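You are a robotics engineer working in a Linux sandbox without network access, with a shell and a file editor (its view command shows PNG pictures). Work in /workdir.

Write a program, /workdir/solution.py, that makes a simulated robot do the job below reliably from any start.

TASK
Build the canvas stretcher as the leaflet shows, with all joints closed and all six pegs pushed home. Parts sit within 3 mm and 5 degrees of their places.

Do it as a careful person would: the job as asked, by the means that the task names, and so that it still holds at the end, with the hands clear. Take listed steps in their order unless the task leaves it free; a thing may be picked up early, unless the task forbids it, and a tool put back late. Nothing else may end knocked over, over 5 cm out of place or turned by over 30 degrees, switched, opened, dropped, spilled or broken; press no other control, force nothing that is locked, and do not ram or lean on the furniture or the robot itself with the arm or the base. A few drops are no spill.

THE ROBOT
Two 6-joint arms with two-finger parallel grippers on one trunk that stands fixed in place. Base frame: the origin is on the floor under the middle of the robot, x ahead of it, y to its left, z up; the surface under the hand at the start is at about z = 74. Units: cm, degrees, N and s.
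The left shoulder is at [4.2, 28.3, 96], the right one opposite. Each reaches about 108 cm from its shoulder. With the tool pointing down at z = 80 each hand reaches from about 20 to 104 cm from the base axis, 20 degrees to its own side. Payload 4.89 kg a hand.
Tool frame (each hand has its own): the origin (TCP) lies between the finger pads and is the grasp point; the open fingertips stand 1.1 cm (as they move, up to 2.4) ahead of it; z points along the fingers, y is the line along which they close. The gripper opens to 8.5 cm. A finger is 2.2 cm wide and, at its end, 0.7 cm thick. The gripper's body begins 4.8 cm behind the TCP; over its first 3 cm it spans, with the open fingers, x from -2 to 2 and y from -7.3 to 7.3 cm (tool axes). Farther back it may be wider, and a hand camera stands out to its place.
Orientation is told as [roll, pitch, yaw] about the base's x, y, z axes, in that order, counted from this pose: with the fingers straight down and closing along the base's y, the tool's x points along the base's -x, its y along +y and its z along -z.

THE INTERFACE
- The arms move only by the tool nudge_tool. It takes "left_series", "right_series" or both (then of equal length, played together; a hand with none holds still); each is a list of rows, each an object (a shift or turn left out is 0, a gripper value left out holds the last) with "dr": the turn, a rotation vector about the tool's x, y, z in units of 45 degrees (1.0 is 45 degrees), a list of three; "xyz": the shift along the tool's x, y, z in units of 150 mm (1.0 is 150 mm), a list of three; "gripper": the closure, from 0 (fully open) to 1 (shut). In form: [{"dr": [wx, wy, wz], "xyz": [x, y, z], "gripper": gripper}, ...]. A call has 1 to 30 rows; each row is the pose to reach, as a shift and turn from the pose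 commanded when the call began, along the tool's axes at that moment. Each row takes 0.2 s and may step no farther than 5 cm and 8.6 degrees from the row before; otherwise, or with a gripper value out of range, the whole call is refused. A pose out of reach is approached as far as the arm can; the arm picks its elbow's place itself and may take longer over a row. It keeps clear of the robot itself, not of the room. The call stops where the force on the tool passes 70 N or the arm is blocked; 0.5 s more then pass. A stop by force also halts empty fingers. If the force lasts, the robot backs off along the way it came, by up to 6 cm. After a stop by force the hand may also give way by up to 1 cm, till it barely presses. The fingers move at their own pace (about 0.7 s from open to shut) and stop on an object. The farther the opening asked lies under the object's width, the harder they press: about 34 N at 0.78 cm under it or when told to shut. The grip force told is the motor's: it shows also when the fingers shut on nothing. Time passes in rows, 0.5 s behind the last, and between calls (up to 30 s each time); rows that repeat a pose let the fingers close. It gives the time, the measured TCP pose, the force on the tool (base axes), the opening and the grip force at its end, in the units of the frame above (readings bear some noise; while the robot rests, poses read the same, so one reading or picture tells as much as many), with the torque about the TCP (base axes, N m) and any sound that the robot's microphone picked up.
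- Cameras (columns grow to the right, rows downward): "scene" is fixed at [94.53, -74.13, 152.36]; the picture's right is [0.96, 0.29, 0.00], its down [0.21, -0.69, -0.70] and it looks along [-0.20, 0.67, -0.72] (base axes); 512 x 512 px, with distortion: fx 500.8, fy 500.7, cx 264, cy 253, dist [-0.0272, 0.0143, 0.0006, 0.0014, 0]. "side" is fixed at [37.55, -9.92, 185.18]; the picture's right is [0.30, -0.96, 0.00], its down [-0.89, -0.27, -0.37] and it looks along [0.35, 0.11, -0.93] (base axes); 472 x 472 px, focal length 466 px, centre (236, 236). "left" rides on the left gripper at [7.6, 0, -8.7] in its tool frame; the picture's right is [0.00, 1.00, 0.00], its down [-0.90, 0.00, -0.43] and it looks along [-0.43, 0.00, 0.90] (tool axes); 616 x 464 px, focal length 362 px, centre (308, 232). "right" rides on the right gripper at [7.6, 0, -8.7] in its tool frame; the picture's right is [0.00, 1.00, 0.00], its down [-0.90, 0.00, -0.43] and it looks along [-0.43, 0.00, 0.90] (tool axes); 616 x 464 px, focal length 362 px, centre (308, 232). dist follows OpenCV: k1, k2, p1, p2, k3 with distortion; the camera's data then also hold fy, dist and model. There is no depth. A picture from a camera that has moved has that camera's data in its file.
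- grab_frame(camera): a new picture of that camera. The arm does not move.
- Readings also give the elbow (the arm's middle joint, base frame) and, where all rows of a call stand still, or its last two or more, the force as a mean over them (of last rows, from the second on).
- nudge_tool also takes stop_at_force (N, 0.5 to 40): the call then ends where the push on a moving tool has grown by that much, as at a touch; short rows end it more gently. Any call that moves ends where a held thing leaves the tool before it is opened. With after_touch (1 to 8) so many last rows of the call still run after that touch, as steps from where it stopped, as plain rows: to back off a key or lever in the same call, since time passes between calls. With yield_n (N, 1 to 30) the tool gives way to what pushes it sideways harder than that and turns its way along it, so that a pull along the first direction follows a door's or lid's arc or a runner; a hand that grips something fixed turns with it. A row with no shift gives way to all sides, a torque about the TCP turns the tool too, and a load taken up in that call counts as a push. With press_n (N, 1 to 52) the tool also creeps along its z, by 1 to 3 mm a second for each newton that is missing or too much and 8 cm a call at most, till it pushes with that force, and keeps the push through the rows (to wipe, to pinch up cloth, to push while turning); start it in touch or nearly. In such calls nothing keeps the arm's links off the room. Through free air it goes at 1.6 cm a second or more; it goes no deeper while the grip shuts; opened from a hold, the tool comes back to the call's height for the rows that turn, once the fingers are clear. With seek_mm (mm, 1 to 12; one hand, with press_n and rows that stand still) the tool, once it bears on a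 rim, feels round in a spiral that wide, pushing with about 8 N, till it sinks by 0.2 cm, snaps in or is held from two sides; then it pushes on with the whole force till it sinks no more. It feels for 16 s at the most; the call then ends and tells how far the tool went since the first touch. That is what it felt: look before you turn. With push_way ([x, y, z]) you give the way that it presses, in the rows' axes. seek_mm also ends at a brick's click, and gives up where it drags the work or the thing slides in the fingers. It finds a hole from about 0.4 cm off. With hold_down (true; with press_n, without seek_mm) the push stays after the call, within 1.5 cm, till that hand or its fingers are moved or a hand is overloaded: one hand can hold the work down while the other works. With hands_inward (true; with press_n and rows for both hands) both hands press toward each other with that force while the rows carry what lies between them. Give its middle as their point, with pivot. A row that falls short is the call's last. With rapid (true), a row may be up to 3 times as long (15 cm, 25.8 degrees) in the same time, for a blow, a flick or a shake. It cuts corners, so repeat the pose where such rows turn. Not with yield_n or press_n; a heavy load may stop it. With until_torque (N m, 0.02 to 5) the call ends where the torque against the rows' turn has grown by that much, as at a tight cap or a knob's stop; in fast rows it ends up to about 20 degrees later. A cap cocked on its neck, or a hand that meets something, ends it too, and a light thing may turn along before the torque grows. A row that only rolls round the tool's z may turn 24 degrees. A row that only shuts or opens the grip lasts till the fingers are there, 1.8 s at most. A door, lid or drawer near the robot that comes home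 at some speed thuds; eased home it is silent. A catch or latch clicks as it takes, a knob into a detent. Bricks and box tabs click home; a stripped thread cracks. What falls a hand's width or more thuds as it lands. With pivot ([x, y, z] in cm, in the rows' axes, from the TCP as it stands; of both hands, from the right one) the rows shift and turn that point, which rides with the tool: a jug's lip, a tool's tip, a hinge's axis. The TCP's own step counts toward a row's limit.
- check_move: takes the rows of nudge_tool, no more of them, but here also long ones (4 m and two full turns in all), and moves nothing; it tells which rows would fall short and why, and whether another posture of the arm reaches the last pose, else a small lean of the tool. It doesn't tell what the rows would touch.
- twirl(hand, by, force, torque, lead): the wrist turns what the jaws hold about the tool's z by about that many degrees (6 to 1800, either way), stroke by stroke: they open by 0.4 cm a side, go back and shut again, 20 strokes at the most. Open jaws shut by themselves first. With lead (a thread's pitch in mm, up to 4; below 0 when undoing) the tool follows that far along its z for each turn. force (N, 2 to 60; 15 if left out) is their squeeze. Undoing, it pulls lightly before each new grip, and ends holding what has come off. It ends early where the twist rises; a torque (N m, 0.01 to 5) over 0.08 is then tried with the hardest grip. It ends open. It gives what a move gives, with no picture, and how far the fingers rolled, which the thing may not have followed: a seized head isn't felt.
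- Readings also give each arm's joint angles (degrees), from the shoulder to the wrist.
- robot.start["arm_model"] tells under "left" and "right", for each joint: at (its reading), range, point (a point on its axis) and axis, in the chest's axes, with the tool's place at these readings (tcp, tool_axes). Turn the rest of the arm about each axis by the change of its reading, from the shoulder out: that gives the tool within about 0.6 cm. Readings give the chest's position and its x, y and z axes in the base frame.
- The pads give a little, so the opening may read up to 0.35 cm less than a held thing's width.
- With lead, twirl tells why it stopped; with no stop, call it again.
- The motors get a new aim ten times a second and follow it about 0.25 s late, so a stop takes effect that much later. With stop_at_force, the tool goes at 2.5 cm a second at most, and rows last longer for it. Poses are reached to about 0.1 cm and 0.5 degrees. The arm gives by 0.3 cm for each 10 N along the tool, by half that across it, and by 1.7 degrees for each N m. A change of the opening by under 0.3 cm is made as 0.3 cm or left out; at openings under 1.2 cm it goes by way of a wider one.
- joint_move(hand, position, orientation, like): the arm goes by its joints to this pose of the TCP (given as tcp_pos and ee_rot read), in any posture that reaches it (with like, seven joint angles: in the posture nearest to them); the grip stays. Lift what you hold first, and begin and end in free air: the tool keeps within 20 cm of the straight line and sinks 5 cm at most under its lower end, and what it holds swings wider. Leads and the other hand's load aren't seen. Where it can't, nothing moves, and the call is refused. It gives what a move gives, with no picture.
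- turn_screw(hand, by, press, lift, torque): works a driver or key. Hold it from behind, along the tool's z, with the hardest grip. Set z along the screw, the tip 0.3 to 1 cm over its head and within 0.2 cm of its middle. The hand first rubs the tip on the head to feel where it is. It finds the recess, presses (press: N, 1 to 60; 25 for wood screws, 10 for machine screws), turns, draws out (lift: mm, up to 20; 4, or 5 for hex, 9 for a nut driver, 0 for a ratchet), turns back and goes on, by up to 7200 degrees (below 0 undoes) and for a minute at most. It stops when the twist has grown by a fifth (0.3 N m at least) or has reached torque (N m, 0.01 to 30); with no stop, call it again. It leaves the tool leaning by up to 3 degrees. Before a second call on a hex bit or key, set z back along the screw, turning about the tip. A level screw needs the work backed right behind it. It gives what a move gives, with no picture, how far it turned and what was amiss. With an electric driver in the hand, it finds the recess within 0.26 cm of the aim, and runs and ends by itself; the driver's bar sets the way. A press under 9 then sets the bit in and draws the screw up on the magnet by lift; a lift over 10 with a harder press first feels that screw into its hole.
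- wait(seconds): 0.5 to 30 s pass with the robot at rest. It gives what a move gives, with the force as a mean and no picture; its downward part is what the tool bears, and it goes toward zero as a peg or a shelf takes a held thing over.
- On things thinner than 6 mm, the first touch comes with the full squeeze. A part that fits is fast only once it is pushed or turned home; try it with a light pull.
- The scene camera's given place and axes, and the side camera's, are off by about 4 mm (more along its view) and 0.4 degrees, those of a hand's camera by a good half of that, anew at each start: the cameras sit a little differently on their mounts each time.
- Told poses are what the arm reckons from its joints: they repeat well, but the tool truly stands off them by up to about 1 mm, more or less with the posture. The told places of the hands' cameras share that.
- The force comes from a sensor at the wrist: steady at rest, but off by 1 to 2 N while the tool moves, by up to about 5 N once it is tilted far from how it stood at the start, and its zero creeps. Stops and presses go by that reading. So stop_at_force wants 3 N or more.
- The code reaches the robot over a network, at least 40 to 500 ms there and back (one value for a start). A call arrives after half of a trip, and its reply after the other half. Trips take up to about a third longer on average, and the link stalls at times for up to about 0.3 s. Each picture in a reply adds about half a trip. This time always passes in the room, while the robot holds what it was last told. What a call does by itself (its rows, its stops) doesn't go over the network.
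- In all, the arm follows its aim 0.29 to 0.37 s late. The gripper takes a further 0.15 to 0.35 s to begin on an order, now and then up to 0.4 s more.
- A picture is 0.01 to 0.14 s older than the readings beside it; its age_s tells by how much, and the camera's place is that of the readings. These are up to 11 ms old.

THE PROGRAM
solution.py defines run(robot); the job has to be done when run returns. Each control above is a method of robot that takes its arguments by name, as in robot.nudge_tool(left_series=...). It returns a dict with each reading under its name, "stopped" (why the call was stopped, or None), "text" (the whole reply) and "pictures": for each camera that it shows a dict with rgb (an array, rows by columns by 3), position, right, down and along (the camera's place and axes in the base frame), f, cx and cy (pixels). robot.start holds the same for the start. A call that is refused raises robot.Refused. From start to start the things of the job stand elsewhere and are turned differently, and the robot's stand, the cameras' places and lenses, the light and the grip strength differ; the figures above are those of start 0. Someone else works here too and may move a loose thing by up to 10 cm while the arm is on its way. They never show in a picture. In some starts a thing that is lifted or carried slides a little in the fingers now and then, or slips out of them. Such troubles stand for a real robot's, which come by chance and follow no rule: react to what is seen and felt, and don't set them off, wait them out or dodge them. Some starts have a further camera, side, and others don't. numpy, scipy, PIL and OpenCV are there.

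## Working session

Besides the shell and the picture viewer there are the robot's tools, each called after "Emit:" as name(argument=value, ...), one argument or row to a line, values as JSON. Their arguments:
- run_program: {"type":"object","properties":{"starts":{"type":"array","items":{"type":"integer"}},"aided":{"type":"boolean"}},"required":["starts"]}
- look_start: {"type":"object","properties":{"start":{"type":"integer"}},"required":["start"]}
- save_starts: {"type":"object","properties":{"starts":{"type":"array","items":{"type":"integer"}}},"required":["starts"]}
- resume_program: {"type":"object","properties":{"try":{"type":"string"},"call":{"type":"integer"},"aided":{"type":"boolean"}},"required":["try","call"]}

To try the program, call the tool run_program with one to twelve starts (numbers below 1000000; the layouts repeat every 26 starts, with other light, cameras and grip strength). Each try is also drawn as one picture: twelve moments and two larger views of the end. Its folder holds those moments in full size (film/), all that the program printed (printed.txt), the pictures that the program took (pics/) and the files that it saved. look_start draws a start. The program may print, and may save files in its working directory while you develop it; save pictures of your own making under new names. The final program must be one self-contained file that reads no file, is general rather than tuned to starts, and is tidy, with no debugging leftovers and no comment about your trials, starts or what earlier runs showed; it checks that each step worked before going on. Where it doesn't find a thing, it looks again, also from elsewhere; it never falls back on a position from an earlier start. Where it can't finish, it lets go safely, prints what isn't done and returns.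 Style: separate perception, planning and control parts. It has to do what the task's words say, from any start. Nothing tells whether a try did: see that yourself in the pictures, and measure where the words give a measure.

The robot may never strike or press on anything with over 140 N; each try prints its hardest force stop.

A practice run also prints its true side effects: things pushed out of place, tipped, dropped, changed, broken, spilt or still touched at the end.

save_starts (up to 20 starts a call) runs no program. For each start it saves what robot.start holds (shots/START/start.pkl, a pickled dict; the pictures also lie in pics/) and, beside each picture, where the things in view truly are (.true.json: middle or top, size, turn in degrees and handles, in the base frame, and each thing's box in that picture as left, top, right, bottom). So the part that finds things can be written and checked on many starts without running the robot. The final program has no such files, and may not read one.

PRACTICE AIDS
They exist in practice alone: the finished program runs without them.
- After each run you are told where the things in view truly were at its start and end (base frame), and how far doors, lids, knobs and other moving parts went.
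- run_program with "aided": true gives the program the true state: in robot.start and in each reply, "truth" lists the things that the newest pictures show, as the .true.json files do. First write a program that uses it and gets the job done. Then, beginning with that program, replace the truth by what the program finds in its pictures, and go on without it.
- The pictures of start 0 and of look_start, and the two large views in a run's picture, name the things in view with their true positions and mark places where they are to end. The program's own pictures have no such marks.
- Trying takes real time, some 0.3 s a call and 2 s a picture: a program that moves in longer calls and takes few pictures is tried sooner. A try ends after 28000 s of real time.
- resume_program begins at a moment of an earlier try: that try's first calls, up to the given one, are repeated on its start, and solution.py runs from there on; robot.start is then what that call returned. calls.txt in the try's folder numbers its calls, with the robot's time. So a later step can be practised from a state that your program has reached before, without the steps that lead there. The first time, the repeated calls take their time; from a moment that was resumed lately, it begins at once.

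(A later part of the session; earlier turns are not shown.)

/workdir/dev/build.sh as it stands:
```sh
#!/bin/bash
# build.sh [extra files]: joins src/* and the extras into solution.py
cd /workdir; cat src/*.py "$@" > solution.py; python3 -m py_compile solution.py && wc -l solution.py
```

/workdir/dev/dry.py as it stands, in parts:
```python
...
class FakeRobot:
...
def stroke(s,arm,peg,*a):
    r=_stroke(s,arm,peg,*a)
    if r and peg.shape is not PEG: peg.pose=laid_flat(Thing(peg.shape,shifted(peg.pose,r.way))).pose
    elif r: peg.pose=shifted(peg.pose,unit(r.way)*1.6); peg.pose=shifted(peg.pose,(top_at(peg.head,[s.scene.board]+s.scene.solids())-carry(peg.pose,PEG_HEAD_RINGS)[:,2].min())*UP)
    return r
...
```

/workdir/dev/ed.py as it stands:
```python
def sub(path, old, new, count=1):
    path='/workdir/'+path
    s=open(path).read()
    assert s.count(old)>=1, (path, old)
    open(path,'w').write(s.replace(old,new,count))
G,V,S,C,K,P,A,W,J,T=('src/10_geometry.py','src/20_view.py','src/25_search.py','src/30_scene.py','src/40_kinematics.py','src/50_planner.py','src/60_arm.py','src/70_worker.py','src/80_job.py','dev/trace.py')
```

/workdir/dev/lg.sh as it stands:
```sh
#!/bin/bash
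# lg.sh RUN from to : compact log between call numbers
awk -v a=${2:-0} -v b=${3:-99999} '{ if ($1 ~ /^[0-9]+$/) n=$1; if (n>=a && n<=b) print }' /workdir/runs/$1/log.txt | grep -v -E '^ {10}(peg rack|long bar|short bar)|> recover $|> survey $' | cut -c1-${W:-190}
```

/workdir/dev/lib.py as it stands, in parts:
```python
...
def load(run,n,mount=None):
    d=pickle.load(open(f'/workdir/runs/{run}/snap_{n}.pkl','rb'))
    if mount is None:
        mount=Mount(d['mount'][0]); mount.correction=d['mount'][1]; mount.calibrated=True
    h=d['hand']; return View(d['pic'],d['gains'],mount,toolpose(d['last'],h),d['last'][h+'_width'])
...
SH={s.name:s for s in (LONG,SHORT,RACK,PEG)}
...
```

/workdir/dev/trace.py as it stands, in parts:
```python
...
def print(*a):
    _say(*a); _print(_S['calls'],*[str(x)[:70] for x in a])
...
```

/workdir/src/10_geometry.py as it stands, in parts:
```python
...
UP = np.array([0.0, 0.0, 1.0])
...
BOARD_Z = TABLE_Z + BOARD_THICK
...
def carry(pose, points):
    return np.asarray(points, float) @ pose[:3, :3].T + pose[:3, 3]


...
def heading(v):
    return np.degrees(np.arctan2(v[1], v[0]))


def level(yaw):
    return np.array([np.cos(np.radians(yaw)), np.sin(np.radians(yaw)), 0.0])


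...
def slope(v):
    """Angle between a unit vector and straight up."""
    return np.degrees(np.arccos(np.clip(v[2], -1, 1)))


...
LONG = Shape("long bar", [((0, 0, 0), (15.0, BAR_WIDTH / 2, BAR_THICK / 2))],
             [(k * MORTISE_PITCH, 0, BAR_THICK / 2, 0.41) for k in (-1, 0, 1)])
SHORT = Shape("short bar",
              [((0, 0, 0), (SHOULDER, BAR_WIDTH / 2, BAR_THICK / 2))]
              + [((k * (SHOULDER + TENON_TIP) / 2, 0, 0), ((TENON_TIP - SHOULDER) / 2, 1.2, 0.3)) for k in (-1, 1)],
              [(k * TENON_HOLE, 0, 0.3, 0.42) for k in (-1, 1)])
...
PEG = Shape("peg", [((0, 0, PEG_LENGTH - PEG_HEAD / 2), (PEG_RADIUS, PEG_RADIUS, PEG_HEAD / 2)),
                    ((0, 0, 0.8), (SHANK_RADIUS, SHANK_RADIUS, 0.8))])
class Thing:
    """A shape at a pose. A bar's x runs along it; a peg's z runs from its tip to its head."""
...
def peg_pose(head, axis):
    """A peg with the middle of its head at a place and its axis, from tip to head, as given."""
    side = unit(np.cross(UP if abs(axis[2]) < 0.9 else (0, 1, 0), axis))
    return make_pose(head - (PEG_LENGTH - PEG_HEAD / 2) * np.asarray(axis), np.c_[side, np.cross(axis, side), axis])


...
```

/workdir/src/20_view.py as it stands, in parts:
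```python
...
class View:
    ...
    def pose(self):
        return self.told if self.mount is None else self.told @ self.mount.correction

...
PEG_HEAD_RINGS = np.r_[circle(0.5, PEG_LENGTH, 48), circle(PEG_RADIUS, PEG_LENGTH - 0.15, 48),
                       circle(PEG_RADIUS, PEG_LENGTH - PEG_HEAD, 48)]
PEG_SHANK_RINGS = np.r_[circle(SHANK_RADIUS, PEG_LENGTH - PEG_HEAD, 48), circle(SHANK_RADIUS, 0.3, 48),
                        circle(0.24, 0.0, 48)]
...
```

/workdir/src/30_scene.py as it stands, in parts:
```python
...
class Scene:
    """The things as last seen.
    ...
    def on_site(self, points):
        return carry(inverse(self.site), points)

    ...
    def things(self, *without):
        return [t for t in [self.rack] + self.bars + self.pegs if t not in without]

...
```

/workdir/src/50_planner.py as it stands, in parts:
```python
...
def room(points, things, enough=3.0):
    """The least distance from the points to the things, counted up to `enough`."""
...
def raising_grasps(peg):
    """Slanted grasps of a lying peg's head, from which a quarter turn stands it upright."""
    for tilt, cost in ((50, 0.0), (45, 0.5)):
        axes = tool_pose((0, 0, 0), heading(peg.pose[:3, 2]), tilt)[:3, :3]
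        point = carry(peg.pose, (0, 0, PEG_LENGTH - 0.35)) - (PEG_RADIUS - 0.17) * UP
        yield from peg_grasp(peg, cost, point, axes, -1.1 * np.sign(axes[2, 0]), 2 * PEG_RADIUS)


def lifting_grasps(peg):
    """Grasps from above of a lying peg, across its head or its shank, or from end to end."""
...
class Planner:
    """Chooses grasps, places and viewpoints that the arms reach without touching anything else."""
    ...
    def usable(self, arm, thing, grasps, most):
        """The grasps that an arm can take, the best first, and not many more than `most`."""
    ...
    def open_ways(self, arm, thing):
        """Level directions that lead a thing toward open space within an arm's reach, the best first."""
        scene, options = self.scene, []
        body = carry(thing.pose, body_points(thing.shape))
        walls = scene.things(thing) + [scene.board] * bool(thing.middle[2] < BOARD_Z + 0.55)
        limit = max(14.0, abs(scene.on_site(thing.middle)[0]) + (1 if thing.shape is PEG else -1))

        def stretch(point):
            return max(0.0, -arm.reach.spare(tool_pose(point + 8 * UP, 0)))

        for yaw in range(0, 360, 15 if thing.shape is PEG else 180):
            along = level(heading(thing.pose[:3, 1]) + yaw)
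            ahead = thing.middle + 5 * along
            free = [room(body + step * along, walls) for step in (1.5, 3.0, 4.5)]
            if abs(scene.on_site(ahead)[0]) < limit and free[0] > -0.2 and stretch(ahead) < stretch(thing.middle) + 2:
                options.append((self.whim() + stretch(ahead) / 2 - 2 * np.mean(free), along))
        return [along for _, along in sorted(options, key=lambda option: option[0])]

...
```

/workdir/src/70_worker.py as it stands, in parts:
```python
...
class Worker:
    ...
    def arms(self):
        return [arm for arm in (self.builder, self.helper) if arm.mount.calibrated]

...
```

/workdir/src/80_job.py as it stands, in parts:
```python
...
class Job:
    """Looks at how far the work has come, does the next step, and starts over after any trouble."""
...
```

```bash
cd /workdir; tail -32 /tmp/dry_54.txt | cut -c1-260; cat dev/dry.py
```

```text
 > nudge [ 69.3 -35.9  75.6]
Looking again: no peg can be brought to the next hole
 > stand_peg [ 69.3 -35.9  75.6]
 > lay_out_peg [ 69.3 -35.9  75.6]
 > clear_round [ 69.3 -35.9  75.6]
 > nudge [ 69.3 -35.9  75.6]
 > set_peg [ 69.3 -35.9  75.6]
 > stand_peg [ 69.3 -35.9  75.6]
 > lay_out_peg [ 69.3 -35.9  75.6]
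 > clear_round [ 69.3 -35.9  75.6]
 > nudge [ 69.3 -35.9  75.6]
Looking again: no peg can be brought to the next hole
 > stand_peg [ 69.3 -35.9  75.6]
 > lay_out_peg [ 69.3 -35.9  75.6]
 > clear_round [ 69.3 -35.9  75.6]
 > nudge [ 69.3 -35.9  75.6]
 > set_peg [ 69.3 -35.9  75.6]
 > stand_peg [ 69.3 -35.9  75.6]
 > lay_out_peg [ 69.3 -35.9  75.6]
 > clear_round [ 69.3 -35.9  75.6]
 > nudge [ 69.3 -35.9  75.6]
Looking again: no peg can be brought to the next hole
 > stand_peg [ 69.3 -35.9  75.6]
 > lay_out_peg [ 69.3 -35.9  75.6]
 > clear_round [ 69.3 -35.9  75.6]
 > nudge [ 69.3 -35.9  75.6]
 > set_peg [ 69.3 -35.9  75.6]
 > stand_peg [ 69.3 -35.9  75.6]
 > lay_out_peg [ 69.3 -35.9  75.6]
 > clear_round [ 69.3 -35.9  75.6]
 > nudge [ 69.3 -35.9  75.6]
Looking again: no peg can be brought to the next hole
"""Dry run of the planning: python dry.py [-v] [-s slips] seeds..."""
from lib import *
import time, traceback, lib
VERB='-v' in sys.argv
class FakeRobot:
    Refused=RuntimeError
    def __init__(s,n): s.start=data.start(n%26)
def world(n):
    T=data.things(n%26); b=[t for t in T if 'board' in t['name']]
    yaw=-45 if n%26==10 else 0
    import json
    c=BOARDS.get(n%26) or (b[0]['centre'] if b else (79,-1))
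    rack=Thing(RACK,flat_pose(c[0],c[1],RACK_Z,yaw)@flat_pose(0,-37,0)); sc=Scene(rack)
    for t in T:
        c=np.array(t['centre'])
        if 'bar' in t['name']:
            p=flat_pose(*c,t['yaw']+90*('long' in t['name']))
            if t['tilt']>5:
                p=max((p@make_pose(axes=turn((1,0,0),k*t['tilt'])) for k in (-1,1)),key=lambda q:q[:3,2]@((c-sc.board.middle)*(1,0,0)))
            sc.bars.append(Thing(LONG if 'long' in t['name'] else SHORT,p))
        elif 'peg' in t['name']:
            ax=UP if t['tilt']<20 else -UP if t['tilt']>160 else level(RNG.uniform(0,360))
            sc.pegs.append(Thing(PEG,peg_pose(c+0.8*ax,ax)))
    return sc
BOARDS={4:(84,-1),10:tuple(np.array([32.53,-79.22])+37*level(45)[:2])}
LOG=[]; ST={}
def say(*a):
    LOG.append(' '.join(map(str,a)))
    if VERB: print(LOG[-1],flush=True)
def warn(*a):
    m=' '.join(map(str,a))
    if not ST['warn'] or ST['warn'][-1][:30]!=m[:30]: ST['warn'].append(m); say('  WARN',m)
Arm.pose=property(lambda s:s.__dict__.get('_pose') if '_pose' in s.__dict__ else make_pose(s._reading("tcp_pos"),Rotation.from_euler("xyz",s._reading("ee_rot"),degrees=True).as_matrix()@TOOL_DOWN))
Arm.opening=property(lambda s:s.__dict__.get('_open',8.5))
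class FV:
    def __init__(s,arm): s.tool=arm.pose; s.pose=arm.pose@arm.mount.told
Arm.view=lambda s,p=None:FV(s)
def drop(w,arm):
    th=w.load.thing; sc=w.scene; at=arm.pose@w.held
    for k in range(400):
        if th.shape is PEG:
            xy=at[:3,3]*(1,1,0)+RNG.normal(0,2.0,3)*(1,1,0); ax=-UP if RNG.random()<0.15 else level(RNG.uniform(0,360))
            if sc.on_site(xy)[0]<-17.5: continue
            fl=top_at(xy,[sc.board]+sc.solids()); p=peg_pose(xy+(fl+(0.6 if ax[2] else 0.7))*UP,ax)
            pts=carry(p,np.r_[PEG_HEAD_RINGS[::3],PEG_SHANK_RINGS[::6]])
            if room(pts,sc.things(th)+[sc.board])<-0.01: continue
        else:
            p=flat_pose(*(at[:2,3]+RNG.normal(0,0.5+k/100,2)),BAR_Z,heading(at[:3,0])+RNG.normal(0,5))
            if room(carry(p,body_points(th.shape)),sc.things(th))<0.02 or abs(sc.on_site(p[:3,3])[0])>15: continue
        th.pose=p; arm._open=0; say('  SLIP',th.shape.name,th.middle.round(1),p[:3,2].round(1)); raise Trouble('slip')
def play(s,poses,opening=None,**o):
    w=ST['w']; ST['calls']+=1; ST['time']+=0.2*len(poses)+0.7
    for a,b in zip([s.aim]+poses,poses):
        d=difference(a,b)
        if d[0]>5 or d[1]>8.6: warn('STEP',d)
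    if opening is not None:
        s._open=max(opening,ST.get('width',0) if len(poses)==5 and difference(poses[0],poses[-1])[0]==0 else 0)
    for i,p in enumerate(poses):
        if s.reach.spare(p)<-1.2 or abs(s.reach.roll(p))>175: warn('REACH',s.name,p[:3,3].round(1),round(s.reach.spare(p),1),round(s.reach.roll(p)),ST['step'])
        s._pose=p
        if w.scene and w.scene.bars and (i%3==0 or i==len(poses)-1) and p[2,3]<92 and ST['step'] not in ('nudge','press_peg'):
            pts=carry(p,hand_points(round(s.opening,1))); pts=pts[pts[:,2]<81]
            skip=[ST.get('target')]+(w.scene.bars if ST['step'] in ('seat_first',) else [])
            if room(pts,w.scene.things(*skip),0.5)<0: warn('HAND HITS',ST['step'],p[:3,3].round(1))
            if w.load and ST['step'] in ('park','bring','lay_out_peg','clear_round'):
                if room(carry(p@w.held,body_points(w.load.thing.shape)),w.scene.things(w.load.thing),0.5)<-0.1: warn('LOAD HITS',ST['step'],p[:3,3].round(1))
        if w.load and ST['slip'] and (p@w.held)[2,3]>78.5 and RNG.random()<0.15 and ST['step'] in ('park','bring','lay_out_peg','set_peg','stand_peg'):
            ST['slip']=False; s.aim=p; drop(w,s)
    s.aim=poses[-1]; return False
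Arm._play=play
Arm.press=lambda s,f,w=0:s.pose
def set_up(w):
    sc=world(ST['n']); arms=sorted(w.station.arms.values(),key=lambda a:np.linalg.norm(a.reach.base-sc.rack.middle))
    w.builder,w.helper=arms; w.scene=sc; w.planner=Planner(sc)
    for a in arms: a.mount.calibrated=a is w.builder or ST['n']%26!=10
    for p in calibration_poses(w.builder,sc.rack.middle): w.travel(w.builder,p,opening=OPEN)
Worker.set_up=set_up
def survey(w):
    if ST.pop('nudged',None) is not None: pass
    for arm,pose in w.planner.survey_poses(w.builder,w.helper): w.travel(arm,pose,opening=OPEN)
Worker.survey=survey
Worker.expect=lambda *a:None
Worker.refit_together=lambda *a:None
Scene.in_sight=lambda *a:True
_feel=Arm.feel
Arm.feel=lambda s,g,f,*a:_feel(s,g,f,*a) or ST['step']=='press_peg'
Scene.fit_flat=lambda s,t,*a:(laid_flat(t),1,100)
Scene.fit_bar=lambda s,t,v:(t,1,100)
lib.match_pegs=lambda point,v,s,pegs:(1,[p for p in ST['w'].scene.pegs if p not in pegs])
lib.fit_peg=lambda p,*a:(p,1,100)
lib.fit_held_peg=lambda p,v:p
_take=Worker.take
def take(w,t):
    ST['width']=t.grasp.width; ST['target']=t.thing; ST['slip']=RNG.random()<ST['rate']
    say('    take',t.arm.name,t.thing.shape.name,t.thing.middle.round(1),'->',t.goal[:3,3].round(1),f'cost {t.grasp.cost:.1f} lean {slope(-t.grasp.tool[:3,2]):.0f} w {t.grasp.width}')
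    _take(w,t); ST['width']=0
Worker.take=take
_rel=Worker.release
def rel(w):
    th=w.load.thing; _rel(w)
    if th.shape is PEG and 110<slope(th.pose[:3,2])<170:
        ax=unit(th.pose[:3,2]*(1,1,0)); th.pose=peg_pose(th.head*(1,1,0)+(BOARD_Z+0.7)*UP-0.3*ax,ax)
    if ST['step']=='join_second':
        st=Progress(w.scene); th.pose=shifted(th.pose,-st.second_holes()[1,1]*st.frame[:3,1])
Worker.release=rel
_stroke=Planner.stroke
def stroke(s,arm,peg,*a):
    r=_stroke(s,arm,peg,*a)
    if r and peg.shape is not PEG: peg.pose=laid_flat(Thing(peg.shape,shifted(peg.pose,r.way))).pose
    elif r: peg.pose=shifted(peg.pose,unit(r.way)*1.6); peg.pose=shifted(peg.pose,(top_at(peg.head,[s.scene.board]+s.scene.solids())-carry(peg.pose,PEG_HEAD_RINGS)[:,2].min())*UP)
    return r
Planner.stroke=stroke
def wrap_step(name):
    f=getattr(Job,name)
    def g(s,*a,**k):
        old=ST['step']; ST['step']=name; c=ST['calls']
        say(' >',name,*[x.middle.round(1) for x in a if isinstance(x,Thing)][:1])
        try: return f(s,*a,**k)
        finally:
            ST['step']=old
            if ST['calls']>c: ST['count'][name]=ST['count'].get(name,0)+1
    setattr(Job,name,g)
for _n in ('park','bring','stand_peg','lay_out_peg','nudge','clear_round','set_peg','seat_first','join_short','join_second','press_peg'): wrap_step(_n)
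_print=print
def one(n,rate):
    global RNG
    RNG=np.random.default_rng(n); LOG.clear(); ST.clear(); ST.update(n=n,warn=[],calls=0,time=0,step='',rate=rate,slip=False,count={})
    job=Job(FakeRobot(n)); ST['w']=job.worker; t0=time.time(); tr=[]
    def pr(*a,**k):
        if str(a[0]).startswith('Looking'):
            tr.append(a[0][15:]); LOG.append(a[0])
            if sys.exc_info()[0] is not Trouble: _print(traceback.format_exc())
        if VERB: _print(*a,**k)
    lib.print=pr
    try: job.run(); res='OK'
    except FAULTS as e: res='FAIL '+job.left_to_do()
    job.worker.withdraw()
    from collections import Counter
    odd={k:v for k,v in ST['count'].items() if k in ('stand_peg','lay_out_peg','nudge','clear_round','park')}
    print(n,res,f"cpu {time.time()-t0:.0f}",odd,dict(Counter(tr)),ST['warn'][:3],flush=True)
    open(f'/tmp/dry_{n}.txt','w').write('\n'.join(LOG)+'\n'); pickle.dump([(t.shape.name,t.pose) for t in job.scene.things()],open(f'/tmp/dry_{n}.pkl','wb'))
if __name__=='__main__':
    a=[x for x in sys.argv[1:] if x!='-v']; rate=0
    if a[0]=='-s': rate=float(a[1]); a=a[2:]
    for n in a: one(int(n),rate)
```

```bash
cd /workdir/dev; cat > /tmp/cov.py <<'E'
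import sys
from dry import *
import dry
T=[Thing(SH[a],b) for a,b in pickle.load(open('/tmp/dry_54.pkl','rb'))]
sc=Scene(T[0]); sc.bars=[t for t in T if t.shape in (LONG,SHORT)]; sc.pegs=[t for t in T if t.shape is PEG]
for p in sc.pegs: print(sc.on_site(p.middle).round(2),p.pose[:3,2].round(2))
job=Job(FakeRobot(54)); w=job.worker; ST['w']=w
w.builder,w.helper=sorted(w.station.arms.values(),key=lambda a:np.linalg.norm(a.reach.base-sc.rack.middle)); w.scene=sc; w.planner=pl=Planner(sc)
peg=[p for p in sc.pegs if slope(p.pose[:3,2])>20][0]
print('ways',[round(heading(a)) for a in pl.open_ways(w.builder,peg)])
rng=np.random.default_rng(1)
def options(peg):
    arm=w.builder
    if pl.usable(arm,peg,raising_grasps(peg),1): return 'raise'
    if pl.usable(arm,peg,lifting_grasps(peg),1): return 'lift'
    if pl.stroke(arm,peg,pl.open_ways(arm,peg),3.0): return 'nudge'
    return 'NONE'
print(options(peg))
from collections import Counter
res=Counter()
while sum(res.values())<300:
    xy=np.array([rng.choice([-1,1])*rng.uniform(8,15),rng.uniform(-7,0),0]); yaw=rng.uniform(0,360)
    peg.pose=peg_pose(carry(sc.site,xy)*(1,1,0)+(BOARD_Z+0.7)*UP,level(yaw))
    if room(carry(peg.pose,np.r_[PEG_HEAD_RINGS[::3],PEG_SHANK_RINGS[::6]]),sc.things(peg))<0: continue
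    r=options(peg); res[r]+=1
    if r=='NONE': print('head',xy[:2].round(1),'axis',round(yaw),'ways',[round(heading(a)) for a in pl.open_ways(w.builder,peg)][:6])
print(res)
E
PYTHONPATH=.:$PYTHONPATH python /tmp/cov.py
```

```text
[-9.68 -2.41 75.6 ] [ 0.09 -1.    0.  ]
[-13.3    1.73  76.5 ] [0. 0. 1.]
[ 0.    1.73 76.5 ] [0. 0. 1.]
[13.3   1.73 76.5 ] [0. 0. 1.]
[ 0.   22.33 76.5 ] [0. 0. 1.]
[-13.3   22.33  76.5 ] [0. 0. 1.]
ways [-135, -120, -105, -90, -75, -60, 135]
NONE
head [ 9.1 -1.7] axis 113 ways [-30, -45, -60, -75, -90, 30]
head [-9.8 -3.1] axis 284 ways [-135, -120, -105, -90, -75, -60]
Counter({'lift': 152, 'raise': 117, 'nudge': 29, 'NONE': 2})
```

```bash
cd /workdir/dev; cat > /tmp/e.py <<'E'
from ed import *
sub(P,'''limit = max(14.0, abs(''','''limit = max(14.0 + self.variety / 2, abs(''')
E
PYTHONPATH=.:$PYTHONPATH python /tmp/e.py; sed -i 's/^rng=np.random.default_rng(1)/rng=np.random.default_rng(1); pl.variety=3/' /tmp/cov.py; PYTHONPATH=.:$PYTHONPATH python /tmp/cov.py | tail -5; cd ..; python dev/dry.py -s 0.25 54 | cut -c1-200; awk 'length>120 {print FILENAME":"FNR": "length}' src/*.py; dev/build.sh dev/trace.py
```

```text
[ 0.   22.33 76.5 ] [0. 0. 1.]
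[-13.3   22.33  76.5 ] [0. 0. 1.]
ways [-135, -120, -105, -90, -75, -60, 135]
nudge
Counter({'lift': 152, 'raise': 117, 'nudge': 31})
54 OK cpu 17 {'stand_peg': 6, 'lay_out_peg': 3, 'park': 2, 'nudge': 2} {'slip': 9, 'no peg can be brought to the next hole': 2} []
2508 solution.py
```

Emit:
run_program(
  starts=[156,157,158,159,161,162,163,165,166],
)

```text
start 156: the program ran to its end; ended at 1407 s after 707 calls; force stops 0; side effects: none; picture: runs/037_start156/film.png
truly, at the start (base frame, cm): long stretcher bar middle [91.5, -13.0, 75.8], turned -177.0 degrees; short stretcher bar middle [65.7, 26.9, 75.8], turned -91.0 degrees; short stretcher bar middle [75.7, 31.1, 75.8], turned 100.0 degrees; short stretcher bar middle [87.4, 37.8, 75.8], turned 65.0 degrees; stretcher peg middle [69.7, -9.9, 76.3], turned -97.0 degrees; stretcher peg middle [86.6, -28.0, 76.3], turned 125.0 degrees; stretcher peg middle [81.7, -31.9, 76.3], turned -161.0 degrees; stretcher peg middle [92.7, -39.4, 76.3], turned -17.0 degrees; stretcher peg middle [64.1, -18.9, 76.3], turned -145.0 degrees; stretcher peg middle [86.9, -43.7, 76.3], turned 158.0 degrees; long stretcher bar middle [80.4, -10.1, 75.8], turned -179.0 degrees; stretcher work board middle [79.0, -1.0, 75.3], turned -90.0 degrees
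truly, at the end (base frame, cm): long stretcher bar middle [79.2, -31.8, 75.8], turned 90.0 degrees; short stretcher bar middle [92.4, -21.5, 75.8], turned -90.0 degrees; short stretcher bar middle [79.1, -21.4, 75.8], turned 90.0 degrees; short stretcher bar middle [65.8, -21.4, 75.8], turned -90.0 degrees; stretcher peg middle [65.9, -11.1, 76.5], turned -89.0 degrees; stretcher peg middle [79.1, -11.1, 76.5], turned 145.0 degrees; stretcher peg middle [92.4, -11.1, 76.5], turned -151.0 degrees; stretcher peg middle [79.2, -31.7, 76.5], turned -15.0 degrees; stretcher peg middle [65.8, -31.8, 76.5], turned -180.0 degrees; stretcher peg middle [92.4, -31.7, 76.5], turned -180.0 degrees; long stretcher bar middle [79.1, -11.1, 75.8], turned 90.0 degrees
211 Looking again: the right hand lost what it held
684 The stretcher is built: all joints are closed and all six pegs are hom
real time 1192

start 157: the program ran to its end; ended at 1434 s after 704 calls; force stops 0; side effects: none; picture: runs/037_start157/film.png
truly, at the start (base frame, cm): long stretcher bar middle [79.0, -25.0, 75.8], turned -90.0 degrees; short stretcher bar middle [66.1, 31.4, 75.8], turned -80.0 degrees; short stretcher bar middle [81.1, 36.0, 75.8], turned -92.0 degrees; short stretcher bar middle [93.7, 31.5, 75.8], turned -88.0 degrees; stretcher peg middle [64.4, -18.5, 76.3], turned 163.0 degrees; stretcher peg middle [63.2, -38.5, 76.3], turned 129.0 degrees; stretcher peg middle [68.0, -34.4, 76.3], turned 81.0 degrees; stretcher peg middle [66.6, -41.3, 76.3], turned 88.0 degrees; stretcher peg middle [75.5, -28.8, 76.3], turned 99.0 degrees; stretcher peg middle [86.7, -31.2, 76.3], turned 21.0 degrees; long stretcher bar middle [71.6, -3.5, 75.8], turned 8.0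 degrees; stretcher work board middle [79.0, -1.0, 75.3], turned -90.0 degrees
truly, at the end (base frame, cm): long stretcher bar middle [79.1, -31.8, 75.8], turned -90.0 degrees; short stretcher bar middle [79.1, -21.5, 75.8], turned -90.0 degrees; short stretcher bar middle [65.8, -21.5, 75.8], turned -90.0 degrees; short stretcher bar middle [92.4, -21.4, 75.8], turned 90.0 degrees; stretcher peg middle [65.8, -31.8, 76.5], turned 150.0 degrees; stretcher peg middle [92.4, -11.1, 76.5], turned 138.0 degrees; stretcher peg middle [92.4, -31.7, 76.5], turned 88.0 degrees; stretcher peg middle [65.8, -11.2, 76.5], turned 131.0 degrees; stretcher peg middle [79.1, -31.7, 76.5], turned 4.0 degrees; stretcher peg middle [79.1, -11.2, 76.5], turned 39.0 degrees; long stretcher bar middle [79.1, -11.2, 75.8], turned -90.0 degrees
295 Looking again: the fingers met something on their way to a short bar
681 The stretcher is built: all joints are closed and all six pegs are hom
real time 1210

start 158: the program ran to its end; ended at 1474 s after 659 calls; force stops 0; side effects: none; picture: runs/037_start158/film.png
truly, at the start (base frame, cm): long stretcher bar middle [79.0, -25.0, 75.8], turned -90.0 degrees; short stretcher bar middle [86.7, 33.8, 75.8], turned 88.0 degrees; short stretcher bar middle [79.0, 29.0, 75.8], turned -90.0 degrees; short stretcher bar middle [94.3, 32.7, 75.8], turned 87.0 degrees; stretcher peg middle [91.9, -40.2, 76.3], turned 2.0 degrees; stretcher peg middle [66.4, -35.7, 76.3], turned 93.0 degrees; stretcher peg middle [89.0, -14.0, 76.3], turned 30.0 degrees; stretcher peg middle [88.5, -44.1, 76.3], turned 30.0 degrees; stretcher peg middle [93.3, -43.0, 76.3], turned -98.0 degrees; stretcher peg middle [77.3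, -31.5, 76.3], turned -106.0 degrees; long stretcher bar middle [79.4, -2.6, 75.8], turned 15.0 degrees; stretcher work board middle [79.0, -1.0, 75.3], turned -90.0 degrees
truly, at the end (base frame, cm): long stretcher bar middle [79.1, -31.6, 75.8], turned -89.0 degrees; short stretcher bar middle [78.9, -21.3, 75.8], turned 91.0 degrees; short stretcher bar middle [92.2, -21.1, 75.8], turned -89.0 degrees; short stretcher bar middle [65.6, -21.5, 75.8], turned 91.0 degrees; stretcher peg middle [92.0, -10.8, 76.5], turned 30.0 degrees; stretcher peg middle [79.1, -31.6, 76.5], turned 95.0 degrees; stretcher peg middle [78.7, -10.9, 76.5], turned 47.0 degrees; stretcher peg middle [92.4, -31.4, 76.5], turned 47.0 degrees; stretcher peg middle [65.4, -11.2, 76.5], turned -77.0 degrees; stretcher peg middle [65.8, -31.8, 76.5], turned -133.0 degrees; long stretcher bar middle [78.7, -11.0, 75.8], turned -89.0 degrees
127 Looking again: the fingers met something on their way to a long bar
636 The stretcher is built: all joints are closed and all six pegs are hom
real time 1202

start 159: the program ran to its end; ended at 1690 s after 825 calls; force stops 0; side effects: none; picture: runs/037_start159/film.png
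truly, at the start (base frame, cm): long stretcher bar middle [78.4, -7.7, 75.8], turned 54.0 degrees; short stretcher bar middle [69.0, 29.0, 75.8], turned -90.0 degrees; short stretcher bar middle [79.0, 29.0, 75.8], turned -90.0 degrees; short stretcher bar middle [86.8, 33.0, 75.8], turned 98.0 degrees; stretcher peg middle [80.0, -44.2, 76.3], turned 90.0 degrees; stretcher peg middle [63.7, -33.8, 76.3], turned -133.0 degrees; stretcher peg middle [93.2, -21.6, 76.3], turned 133.0 degrees; stretcher peg middle [92.1, -29.7, 76.3], turned -178.0 degrees; stretcher peg middle [69.8, -34.5, 76.3], turned 58.0 degrees; stretcher peg middle [82.8, -22.2, 76.3], turned -95.0 degrees; long stretcher bar middle [79.0, 10.0, 75.8], turned -90.0 degrees; stretcher work board middle [79.0, -1.0, 75.3], turned -90.0 degrees
truly, at the end (base frame, cm): long stretcher bar middle [79.0, -31.8, 75.8], turned 90.0 degrees; short stretcher bar middle [79.0, -21.5, 75.8], turned -90.0 degrees; short stretcher bar middle [92.3, -21.5, 75.8], turned -90.0 degrees; short stretcher bar middle [65.7, -21.5, 75.8], turned 90.0 degrees; stretcher peg middle [92.2, -11.1, 76.5], turned 135.0 degrees; stretcher peg middle [65.7, -31.8, 76.5], turned -131.0 degrees; stretcher peg middle [79.0, -31.8, 76.5], turned 132.0 degrees; stretcher peg middle [92.3, -31.8, 76.5], turned 180.0 degrees; stretcher peg middle [78.9, -11.2, 76.5], turned 89.0 degrees; stretcher peg middle [65.6, -11.2, 76.5], turned -13.0 degrees; long stretcher bar middle [79.0, -11.1, 75.8], turned -90.0 degrees
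72 Looking again: the right hand lost what it held
128 Looking again: the right hand lost what it held
463 Looking again: the left hand lost what it held
802 The stretcher is built: all joints are closed and all six pegs are hom
real time 1357

start 161: the program ran to its end; ended at 1391 s after 663 calls; force stops 0; side effects: none; picture: runs/037_start161/film.png
truly, at the start (base frame, cm): long stretcher bar middle [79.0, -30.0, 75.8], turned -90.0 degrees; short stretcher bar middle [69.0, 24.0, 75.8], turned -90.0 degrees; short stretcher bar middle [78.1, 21.7, 75.8], turned -69.0 degrees; short stretcher bar middle [94.2, 34.4, 75.8], turned -64.0 degrees; stretcher peg middle [67.9, -25.1, 76.3], turned -89.0 degrees; stretcher peg middle [95.6, -36.4, 75.4], turned -16.0 degrees; stretcher peg middle [92.8, -11.5, 76.3], turned 15.0 degrees; stretcher peg middle [91.1, -26.2, 76.3], turned -162.0 degrees; stretcher peg middle [81.2, -51.0, 75.4], turned -33.0 degrees; stretcher peg middle [69.5, -46.2, 76.3], turned 117.0 degrees; long stretcher bar middle [73.4, -7.8, 75.8], turned 110.0 degrees; stretcher work board middle [79.0, -6.0, 75.3], turned -90.0 degrees
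truly, at the end (base frame, cm): long stretcher bar middle [79.1, -36.8, 75.8], turned -90.0 degrees; short stretcher bar middle [79.1, -26.5, 75.8], turned -90.0 degrees; short stretcher bar middle [92.4, -26.5, 75.8], turned -90.0 degrees; short stretcher bar middle [65.8, -26.5, 75.8], turned -90.0 degrees; stretcher peg middle [92.4, -36.8, 76.5], turned -91.0 degrees; stretcher peg middle [79.2, -16.1, 76.5], turned -16.0 degrees; stretcher peg middle [65.9, -36.8, 76.5], turned 1.0 degrees; stretcher peg middle [79.1, -36.8, 76.5], turned 141.0 degrees; stretcher peg middle [92.4, -16.2, 76.5], turned 0.0 degrees; stretcher peg middle [65.8, -16.1, 76.5], turned 152.0 degrees; long stretcher bar middle [79.1, -16.2, 75.8], turned 90.0 degrees
640 The stretcher is built: all joints are closed and all six pegs are hom
real time 1170

start 162: the program ran to its end; ended at 1401 s after 711 calls; force stops 0; side effects: none; picture: runs/037_start162/film.png
truly, at the start (base frame, cm): long stretcher bar middle [86.7, -17.1, 75.8], turned -1.0 degrees; short stretcher bar middle [71.9, 29.5, 75.8], turned 83.0 degrees; short stretcher bar middle [80.1, 34.7, 75.8], turned 90.0 degrees; short stretcher bar middle [94.7, 23.1, 75.8], turned -90.0 degrees; stretcher peg middle [92.7, -37.7, 76.3], turned -160.0 degrees; stretcher peg middle [79.5, -6.6, 76.3], turned 144.0 degrees; stretcher peg middle [72.7, -15.3, 76.3], turned 104.0 degrees; stretcher peg middle [67.7, -18.7, 76.3], turned -12.0 degrees; stretcher peg middle [80.0, -10.7, 76.3], turned 113.0 degrees; stretcher peg middle [72.2, -28.1, 76.3], turned -96.0 degrees; long stretcher bar middle [73.9, 8.9, 75.8], turned -103.0 degrees; stretcher work board middle [79.0, -1.0, 75.3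], turned -90.0 degrees
truly, at the end (base frame, cm): long stretcher bar middle [79.2, -31.8, 75.8], turned 90.0 degrees; short stretcher bar middle [79.2, -21.4, 75.8], turned 90.0 degrees; short stretcher bar middle [65.9, -21.4, 75.8], turned 90.0 degrees; short stretcher bar middle [92.5, -21.5, 75.8], turned -90.0 degrees; stretcher peg middle [92.5, -11.2, 76.5], turned -150.0 degrees; stretcher peg middle [65.9, -31.7, 76.5], turned 136.0 degrees; stretcher peg middle [79.2, -11.1, 76.5], turned 100.0 degrees; stretcher peg middle [65.9, -11.0, 76.5], turned -23.0 degrees; stretcher peg middle [79.1, -31.7, 76.5], turned 120.0 degrees; stretcher peg middle [92.5, -31.8, 76.5], turned -108.0 degrees; long stretcher bar middle [79.2, -11.1, 75.8], turned -90.0 degrees
688 The stretcher is built: all joints are closed and all six pegs are hom
real time 1203

start 163: the program ran to its end; ended at 1245 s after 634 calls; force stops 0; side effects: none; picture: runs/037_start163/film.png
truly, at the start (base frame, cm): long stretcher bar middle [79.0, -30.0, 75.8], turned -90.0 degrees; short stretcher bar middle [64.4, 20.8, 75.8], turned -102.0 degrees; short stretcher bar middle [79.9, 27.7, 75.8], turned -90.0 degrees; short stretcher bar middle [90.1, 31.4, 75.8], turned 65.0 degrees; stretcher peg middle [90.9, -33.7, 76.3], turned 79.0 degrees; stretcher peg middle [77.6, -13.4, 76.3], turned -71.0 degrees; stretcher peg middle [81.1, -15.8, 76.3], turned -150.0 degrees; stretcher peg middle [93.2, -49.3, 76.3], turned -121.0 degrees; stretcher peg middle [64.0, -24.6, 76.3], turned -60.0 degrees; stretcher peg middle [73.1, -19.5, 76.3], turned -129.0 degrees; long stretcher bar middle [74.3, 2.7, 75.8], turned 78.0 degrees
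truly, at the end (base frame, cm): long stretcher bar middle [79.1, -36.8, 75.8], turned -90.0 degrees; short stretcher bar middle [92.3, -26.5, 75.8], turned -90.0 degrees; short stretcher bar middle [79.0, -26.5, 75.8], turned -90.0 degrees; short stretcher bar middle [65.7, -26.6, 75.8], turned 90.0 degrees; stretcher peg middle [92.4, -36.8, 76.5], turned 74.0 degrees; stretcher peg middle [79.0, -16.2, 76.5], turned -67.0 degrees; stretcher peg middle [79.1, -36.9, 76.5], turned 165.0 degrees; stretcher peg middle [92.3, -16.1, 76.5], turned -90.0 degrees; stretcher peg middle [65.7, -16.2, 76.5], turned -60.0 degrees; stretcher peg middle [65.8, -36.8, 76.5], turned -134.0 degrees; long stretcher bar middle [79.0, -16.2, 75.8], turned 90.0 degrees
611 The stretcher is built: all joints are closed and all six pegs are hom
real time 1069

start 165: the program ran to its end; ended at 2019 s after 885 calls; force stops 0; side effects: none; picture: runs/037_start165/film.png
truly, at the start (base frame, cm): long stretcher bar middle [73.5, -7.9, 75.8], turned 69.0 degrees; short stretcher bar middle [62.1, 30.0, 75.5], turned -90.0 degrees; short stretcher bar middle [77.9, 32.1, 75.8], turned -82.0 degrees; short stretcher bar middle [92.7, 35.6, 75.8], turned 47.0 degrees; stretcher peg middle [70.0, -30.6, 76.3], turned 45.0 degrees; stretcher peg middle [89.5, -35.4, 76.3], turned -47.0 degrees; stretcher peg middle [74.3, -30.4, 76.3], turned 114.0 degrees; stretcher peg middle [90.1, -44.1, 76.3], turned -147.0 degrees; stretcher peg middle [93.6, -40.1, 76.3], turned -51.0 degrees; stretcher peg middle [66.7, -19.2, 76.3], turned 159.0 degrees; long stretcher bar middle [79.0, 10.0, 75.8], turned -90.0 degrees; stretcher work board middle [79.0, -1.0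, 75.3], turned -90.0 degrees
truly, at the end (base frame, cm): long stretcher bar middle [79.3, -31.8, 75.8], turned 90.0 degrees; short stretcher bar middle [79.3, -21.5, 75.8], turned -90.0 degrees; short stretcher bar middle [92.6, -21.4, 75.8], turned -90.0 degrees; short stretcher bar middle [66.0, -21.5, 75.8], turned -90.0 degrees; stretcher peg middle [79.3, -11.1, 76.5], turned 60.0 degrees; stretcher peg middle [79.3, -31.7, 76.5], turned -50.0 degrees; stretcher peg middle [92.6, -11.0, 76.5], turned 134.0 degrees; stretcher peg middle [66.0, -11.1, 76.5], turned -121.0 degrees; stretcher peg middle [92.6, -31.7, 76.5], turned -60.0 degrees; stretcher peg middle [66.0, -31.8, 76.5], turned 152.0 degrees; long stretcher bar middle [79.3, -11.1, 75.8], turned -90.0 degrees
225 Looking again: the grip on a short bar failed
321 Looking again: the right hand lost what it held
473 Looking again: the right hand lost what it held
513 Looking again: the right hand lost what it held
862 The stretcher is built: all joints are closed and all six pegs are hom
real time 1543

start 166: the program ran to its end; ended at 1831 s after 823 calls; force stops 0; side effects: none; picture: runs/037_start166/film.png
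truly, at the start (base frame, cm): long stretcher bar middle [38.7, -68.9, 75.8], turned -152.0 degrees; short stretcher bar middle [78.7, -20.3, 75.8], turned -147.0 degrees; short stretcher bar middle [79.9, -31.8, 75.8], turned -135.0 degrees; short stretcher bar middle [88.8, -35.7, 75.8], turned -139.0 degrees; stretcher peg middle [45.7, -61.2, 76.3], turned 80.0 degrees; stretcher peg middle [41.0, -59.0, 76.3], turned -107.0 degrees; stretcher peg middle [21.5, -70.8, 76.3], turned -111.0 degrees; stretcher peg middle [39.3, -52.9, 76.3], turned -70.0 degrees; stretcher peg middle [28.8, -70.5, 76.3], turned -135.0 degrees; stretcher peg middle [44.3, -53.7, 76.3], turned 177.0 degrees; long stretcher bar middle [61.5, -48.8, 75.8], turned -111.0 degrees
truly, at the end (base frame, cm): long stretcher bar middle [37.0, -74.8, 75.8], turned -135.0 degrees; short stretcher bar middle [34.7, -58.1, 75.8], turned -135.0 degrees; short stretcher bar middle [53.7, -76.8, 75.8], turned -135.0 degrees; short stretcher bar middle [44.2, -67.5, 75.8], turned -135.0 degrees; stretcher peg middle [46.4, -84.2, 76.5], turned 72.0 degrees; stretcher peg middle [27.5, -65.4, 76.5], turned -133.0 degrees; stretcher peg middle [60.9, -69.5, 76.5], turned -58.0 degrees; stretcher peg middle [37.0, -74.8, 76.5], turned -96.0 degrees; stretcher peg middle [42.0, -50.8, 76.5], turned -89.0 degrees; stretcher peg middle [51.4, -60.1, 76.5], turned 166.0 degrees; long stretcher bar middle [51.5, -60.1, 75.8], turned -135.0 degrees
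181 Looking again: the right hand lost what it held
213 Looking again: the right hand lost what it held
284 Looking again: the right hand lost what it held
376 Looking again: things are not where they were
801 The stretcher is built: all joints are closed and all six pegs are hom
real time 1472
```

```bash
cd /workdir; for s in 156 157 158 159 161 162 163 165 166; do echo -n "$s: "; grep -E " lean -?0\.[0-9]{3}" runs/037_start$s/log.txt | sed -E 's/.* lean //' | tr '\n' ';'; echo; grep -E "HEARD" runs/037_start$s/log.txt | cut -c1-150; done; echo ==157; W=200 dev/lg.sh 037_start157 280 335; echo ==158; W=200 dev/lg.sh 037_start158 112 165; echo ==165; W=200 dev/lg.sh 037_start165 205 290; echo ==166; W=220 dev/lg.sh 037_start166 335 420
```

```text
156: 0.007;-0.027;-0.055 [True, True, True, True, True, True];
157: 0.011;0.042;0.053 [True, True, True, True, True, True];
158: -0.094;-0.021;-0.127 [True, True, True, True, True, True];
159: -0.052;-0.000;-0.061 [True, True, True, True, True, True];
161: -0.051;-0.013;-0.067 [True, True, True, True, True, True];
162: -0.011;-0.085;-0.006;-0.012 [True, True, True, True, True, True];
163: -0.077;-0.062;-0.036 [True, True, True, True, True, True];
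165: -0.058;0.006;0.036 [True, True, True, True, True, True];
166: 0.096;0.194;0.030;0.032 [True, True, True, True, True, True];
==157
 280   < take #58 right w 3.39 open 5.4 cost 5.1 at [ 60.9  -31.83  77.56] yaw -0 lean 0 F [-0.4 -0.2 -0.3]
 281   · right {'stop_at_force': 10}  dF [-2.   0.7  1.7] miss [-0.084  0.028  0.059] w 3.39 
 282   · right {'stop_at_force': 10}  dF [-0.6 -0.2  3. ] miss [-0.087  0.032  0.05 ] w 3.39 
 283   · right {'stop_at_force': 10}  dF [ 2.9  0.8 -1.7] miss [-0.027  0.032  0.05 ] w 3.39 
 290   < review #60 A [-0.04 1.71 75.80 yaw -0.04] rack [79.04 -38.06 76.60 yaw 0.17] gaps {1: 0.081}
 290 > bring short bar[66.07 31.28 75.80 yaw 100.31]
 292   < inspect #61 right short bar [66.12 31.35 75.80 yaw 100.33] 
 295   · right {'stop_at_force': 8} stopped in row 9 (righ dF [-0.5 -0.2  2.6] miss [ 0.05  -0.025  1.195] w 5.42 
 295 Looking again: the fingers met something on their way to a short bar
 295 > recover w 5.42 
 320 < survey #71 
          [ 89.6 -38.6  76.3]/0 [ 93.5 -38.6  76.3]/0 [ 89.5 -43.5  76.3]/0 [ 93.6 -43.5  76.3]/0 [ 66.6 -41.5  76.3]/0 [ 63.2 -38.8  76.3]/0
 320 > bring short bar[71.25 29.94 75.80 yaw 102.20]
 322   < inspect #72 right short bar [71.26 29.95 75.80 yaw 102.21] 
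 334   < take #72 right w 3.39 open 5.4 cost 3.2 at [71.5  28.83 77.74] yaw -258 lean 30 F [-0.7 -1.  -2.1]
==158
 112   held peg #38 tip moved [-0.014  0.023  0.003] axis [-0.  0.  0.]
 115   · right {'stop_at_force': 4} stopped in row 11 (rig dF [ 0.1 -0.1  0.5] miss [0.013 0.009 0.161] w 1.36 
 118   < stand #39 [64.67 -38.34 74.90 yaw 0.00] F [-0.2 -0.4 -0.1]
 118 > park long bar[79.40 -2.57 75.80 yaw 105.70]
 120   < inspect #40 right long bar [79.43 -2.56 75.80 yaw 105.83] 
 127   · right {'stop_at_force': 8} stopped in row 9 (righ dF [ 0.2 -0.5  1.5] miss [-0.009 -0.023  1.22 ] w 5.4 
 127 Looking again: the fingers met something on their way to a long bar
 127 > recover w 5.4 
 152 < survey #50 
          [ 93.5 -42.9  76.3]/0 [ 64.8 -38.5  76.3]/0 [ 68.8 -43.5  76.3]/0 [ 88.7 -44.2  76.3]/0 [ 92.3 -40.5  76.3]/0 [ 64.8 -43.5  76.3]/0
 152 > park long bar[74.94 2.86 75.80 yaw 109.90]
 154   < inspect #51 right long bar [74.94 2.92 75.80 yaw 110.00] 
 162   < take #51 right w 3.4 open 5.4 cost 1.0 at [74.95  2.88 77.47] yaw -250 lean 0 F [ 0.4 -0.1  0.8]
==165
 208   < put_down #48 [76.03 -5.57 75.80 yaw 45.02]
 208 > bring short bar[76.04 -5.59 75.80 yaw 45.10]
 213   < inspect #49 right short bar [76.07 -5.61 75.80 yaw 45.15] 
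 225 Looking again: the grip on a short bar failed
 225 > recover w 2.24 
 250 < survey #59 
          [ 89.5 -38.6  76.3]/0 [ 68.6 -38.5  76.3]/0 [ 93.7 -40.4  76.3]/0 [ 90.1 -44.2  76.3]/0 [ 68.5 -43.3  76.3]/0 [ 64.6 -38.5  76.3]/0
 250 > bring short bar[77.68 -14.12 75.80 yaw 43.22]
 252   < inspect #60 right short bar [77.71 -14.14 75.80 yaw 43.32] 
 260   < take #60 right w 3.41 open 5.4 cost 1.0 at [ 77.75 -14.14  77.51] yaw 43 lean 0 F [-1.1 -0.7 -0.2]
 269   < put_down #60 [85.59 -16.82 75.80 yaw 89.76]
 269 > join_short 1
 280   < take #61 right w 3.41 open 5.4 cost 1.0 at [ 85.55 -23.37  77.47] yaw 90 lean 0 F [-0.9 -0.5 -0.3]
 285   < line_up #64 [-0.048 -0.04   0.     0.     0.     0.086]
==166
 337   < line_up #81 [0.058 0.001 0.    0.    0.    0.024]
 344 < join_short #82 A [-6.56 1.74 75.80 yaw 0.17] rack [32.55 -79.19 76.60 yaw -44.83] gaps {1: 0.058}
 344 > seat_first [32.29 -70.14 75.80 yaw -44.66][36.94 -74.78 75.80 yaw -44.83]
 346   < inspect #83 right long bar [32.31 -70.15 75.80 yaw -44.64] 
 351   < take #84 right w 3.39 open 4.4 cost 6.0 at [ 25.89 -63.85  77.54] yaw -45 lean 0 F [ 0.5 -0.5 -0.6]
 361   < review #86 A [-0.07 4.18 75.80 yaw 0.49] rack [32.54 -79.26 76.60 yaw -44.98] gaps {1: -0.069}
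 361 > seat_first [38.63 -73.06 75.80 yaw -44.50][36.95 -74.85 75.80 yaw -44.98]
 363   < inspect #87 right long bar [38.64 -73.09 75.80 yaw -44.60] 
 368   < take #88 right w 3.39 open 5.4 cost 5.1 at [ 30.45 -65.03  77.47] yaw -45 lean 0 F [ 0.5 -0.9 -0.3]
 376 Looking again: things are not where they were
 376 > recover w 8.53 
 398 < survey #100 
          [ 42.6 -89.7  76.3]/0 [ 39.7 -86.9  76.3]/0 [ 36.2 -90.5  76.3]/0 [ 24.9 -72.2  76.3]/0 [ 21.5 -75.7  76.3]/0 [ 21.4 -71.   76.3]/0
 398 > close_gap 1 2.34
 398   > join_short 1
 412     < take #101 right w 3.39 open 5.4 cost 1.0 at [ 50.7  -79.68  77.51] yaw 46 lean 0 F [ 1.  -0.3  0. ]
 413     · right {'stop_at_force': 6}  dF [0.1 1.7 2.4] miss [0.034 0.018 0.03 ] w 3.39 
 419   < join_short #102 A [-0.07 1.72 75.80 yaw 0.34] rack [32.58 -79.24 76.60 yaw -44.82] gaps {1: -0.023}
 419 > bring short bar[88.79 -35.71 75.80 yaw 41.58]
```

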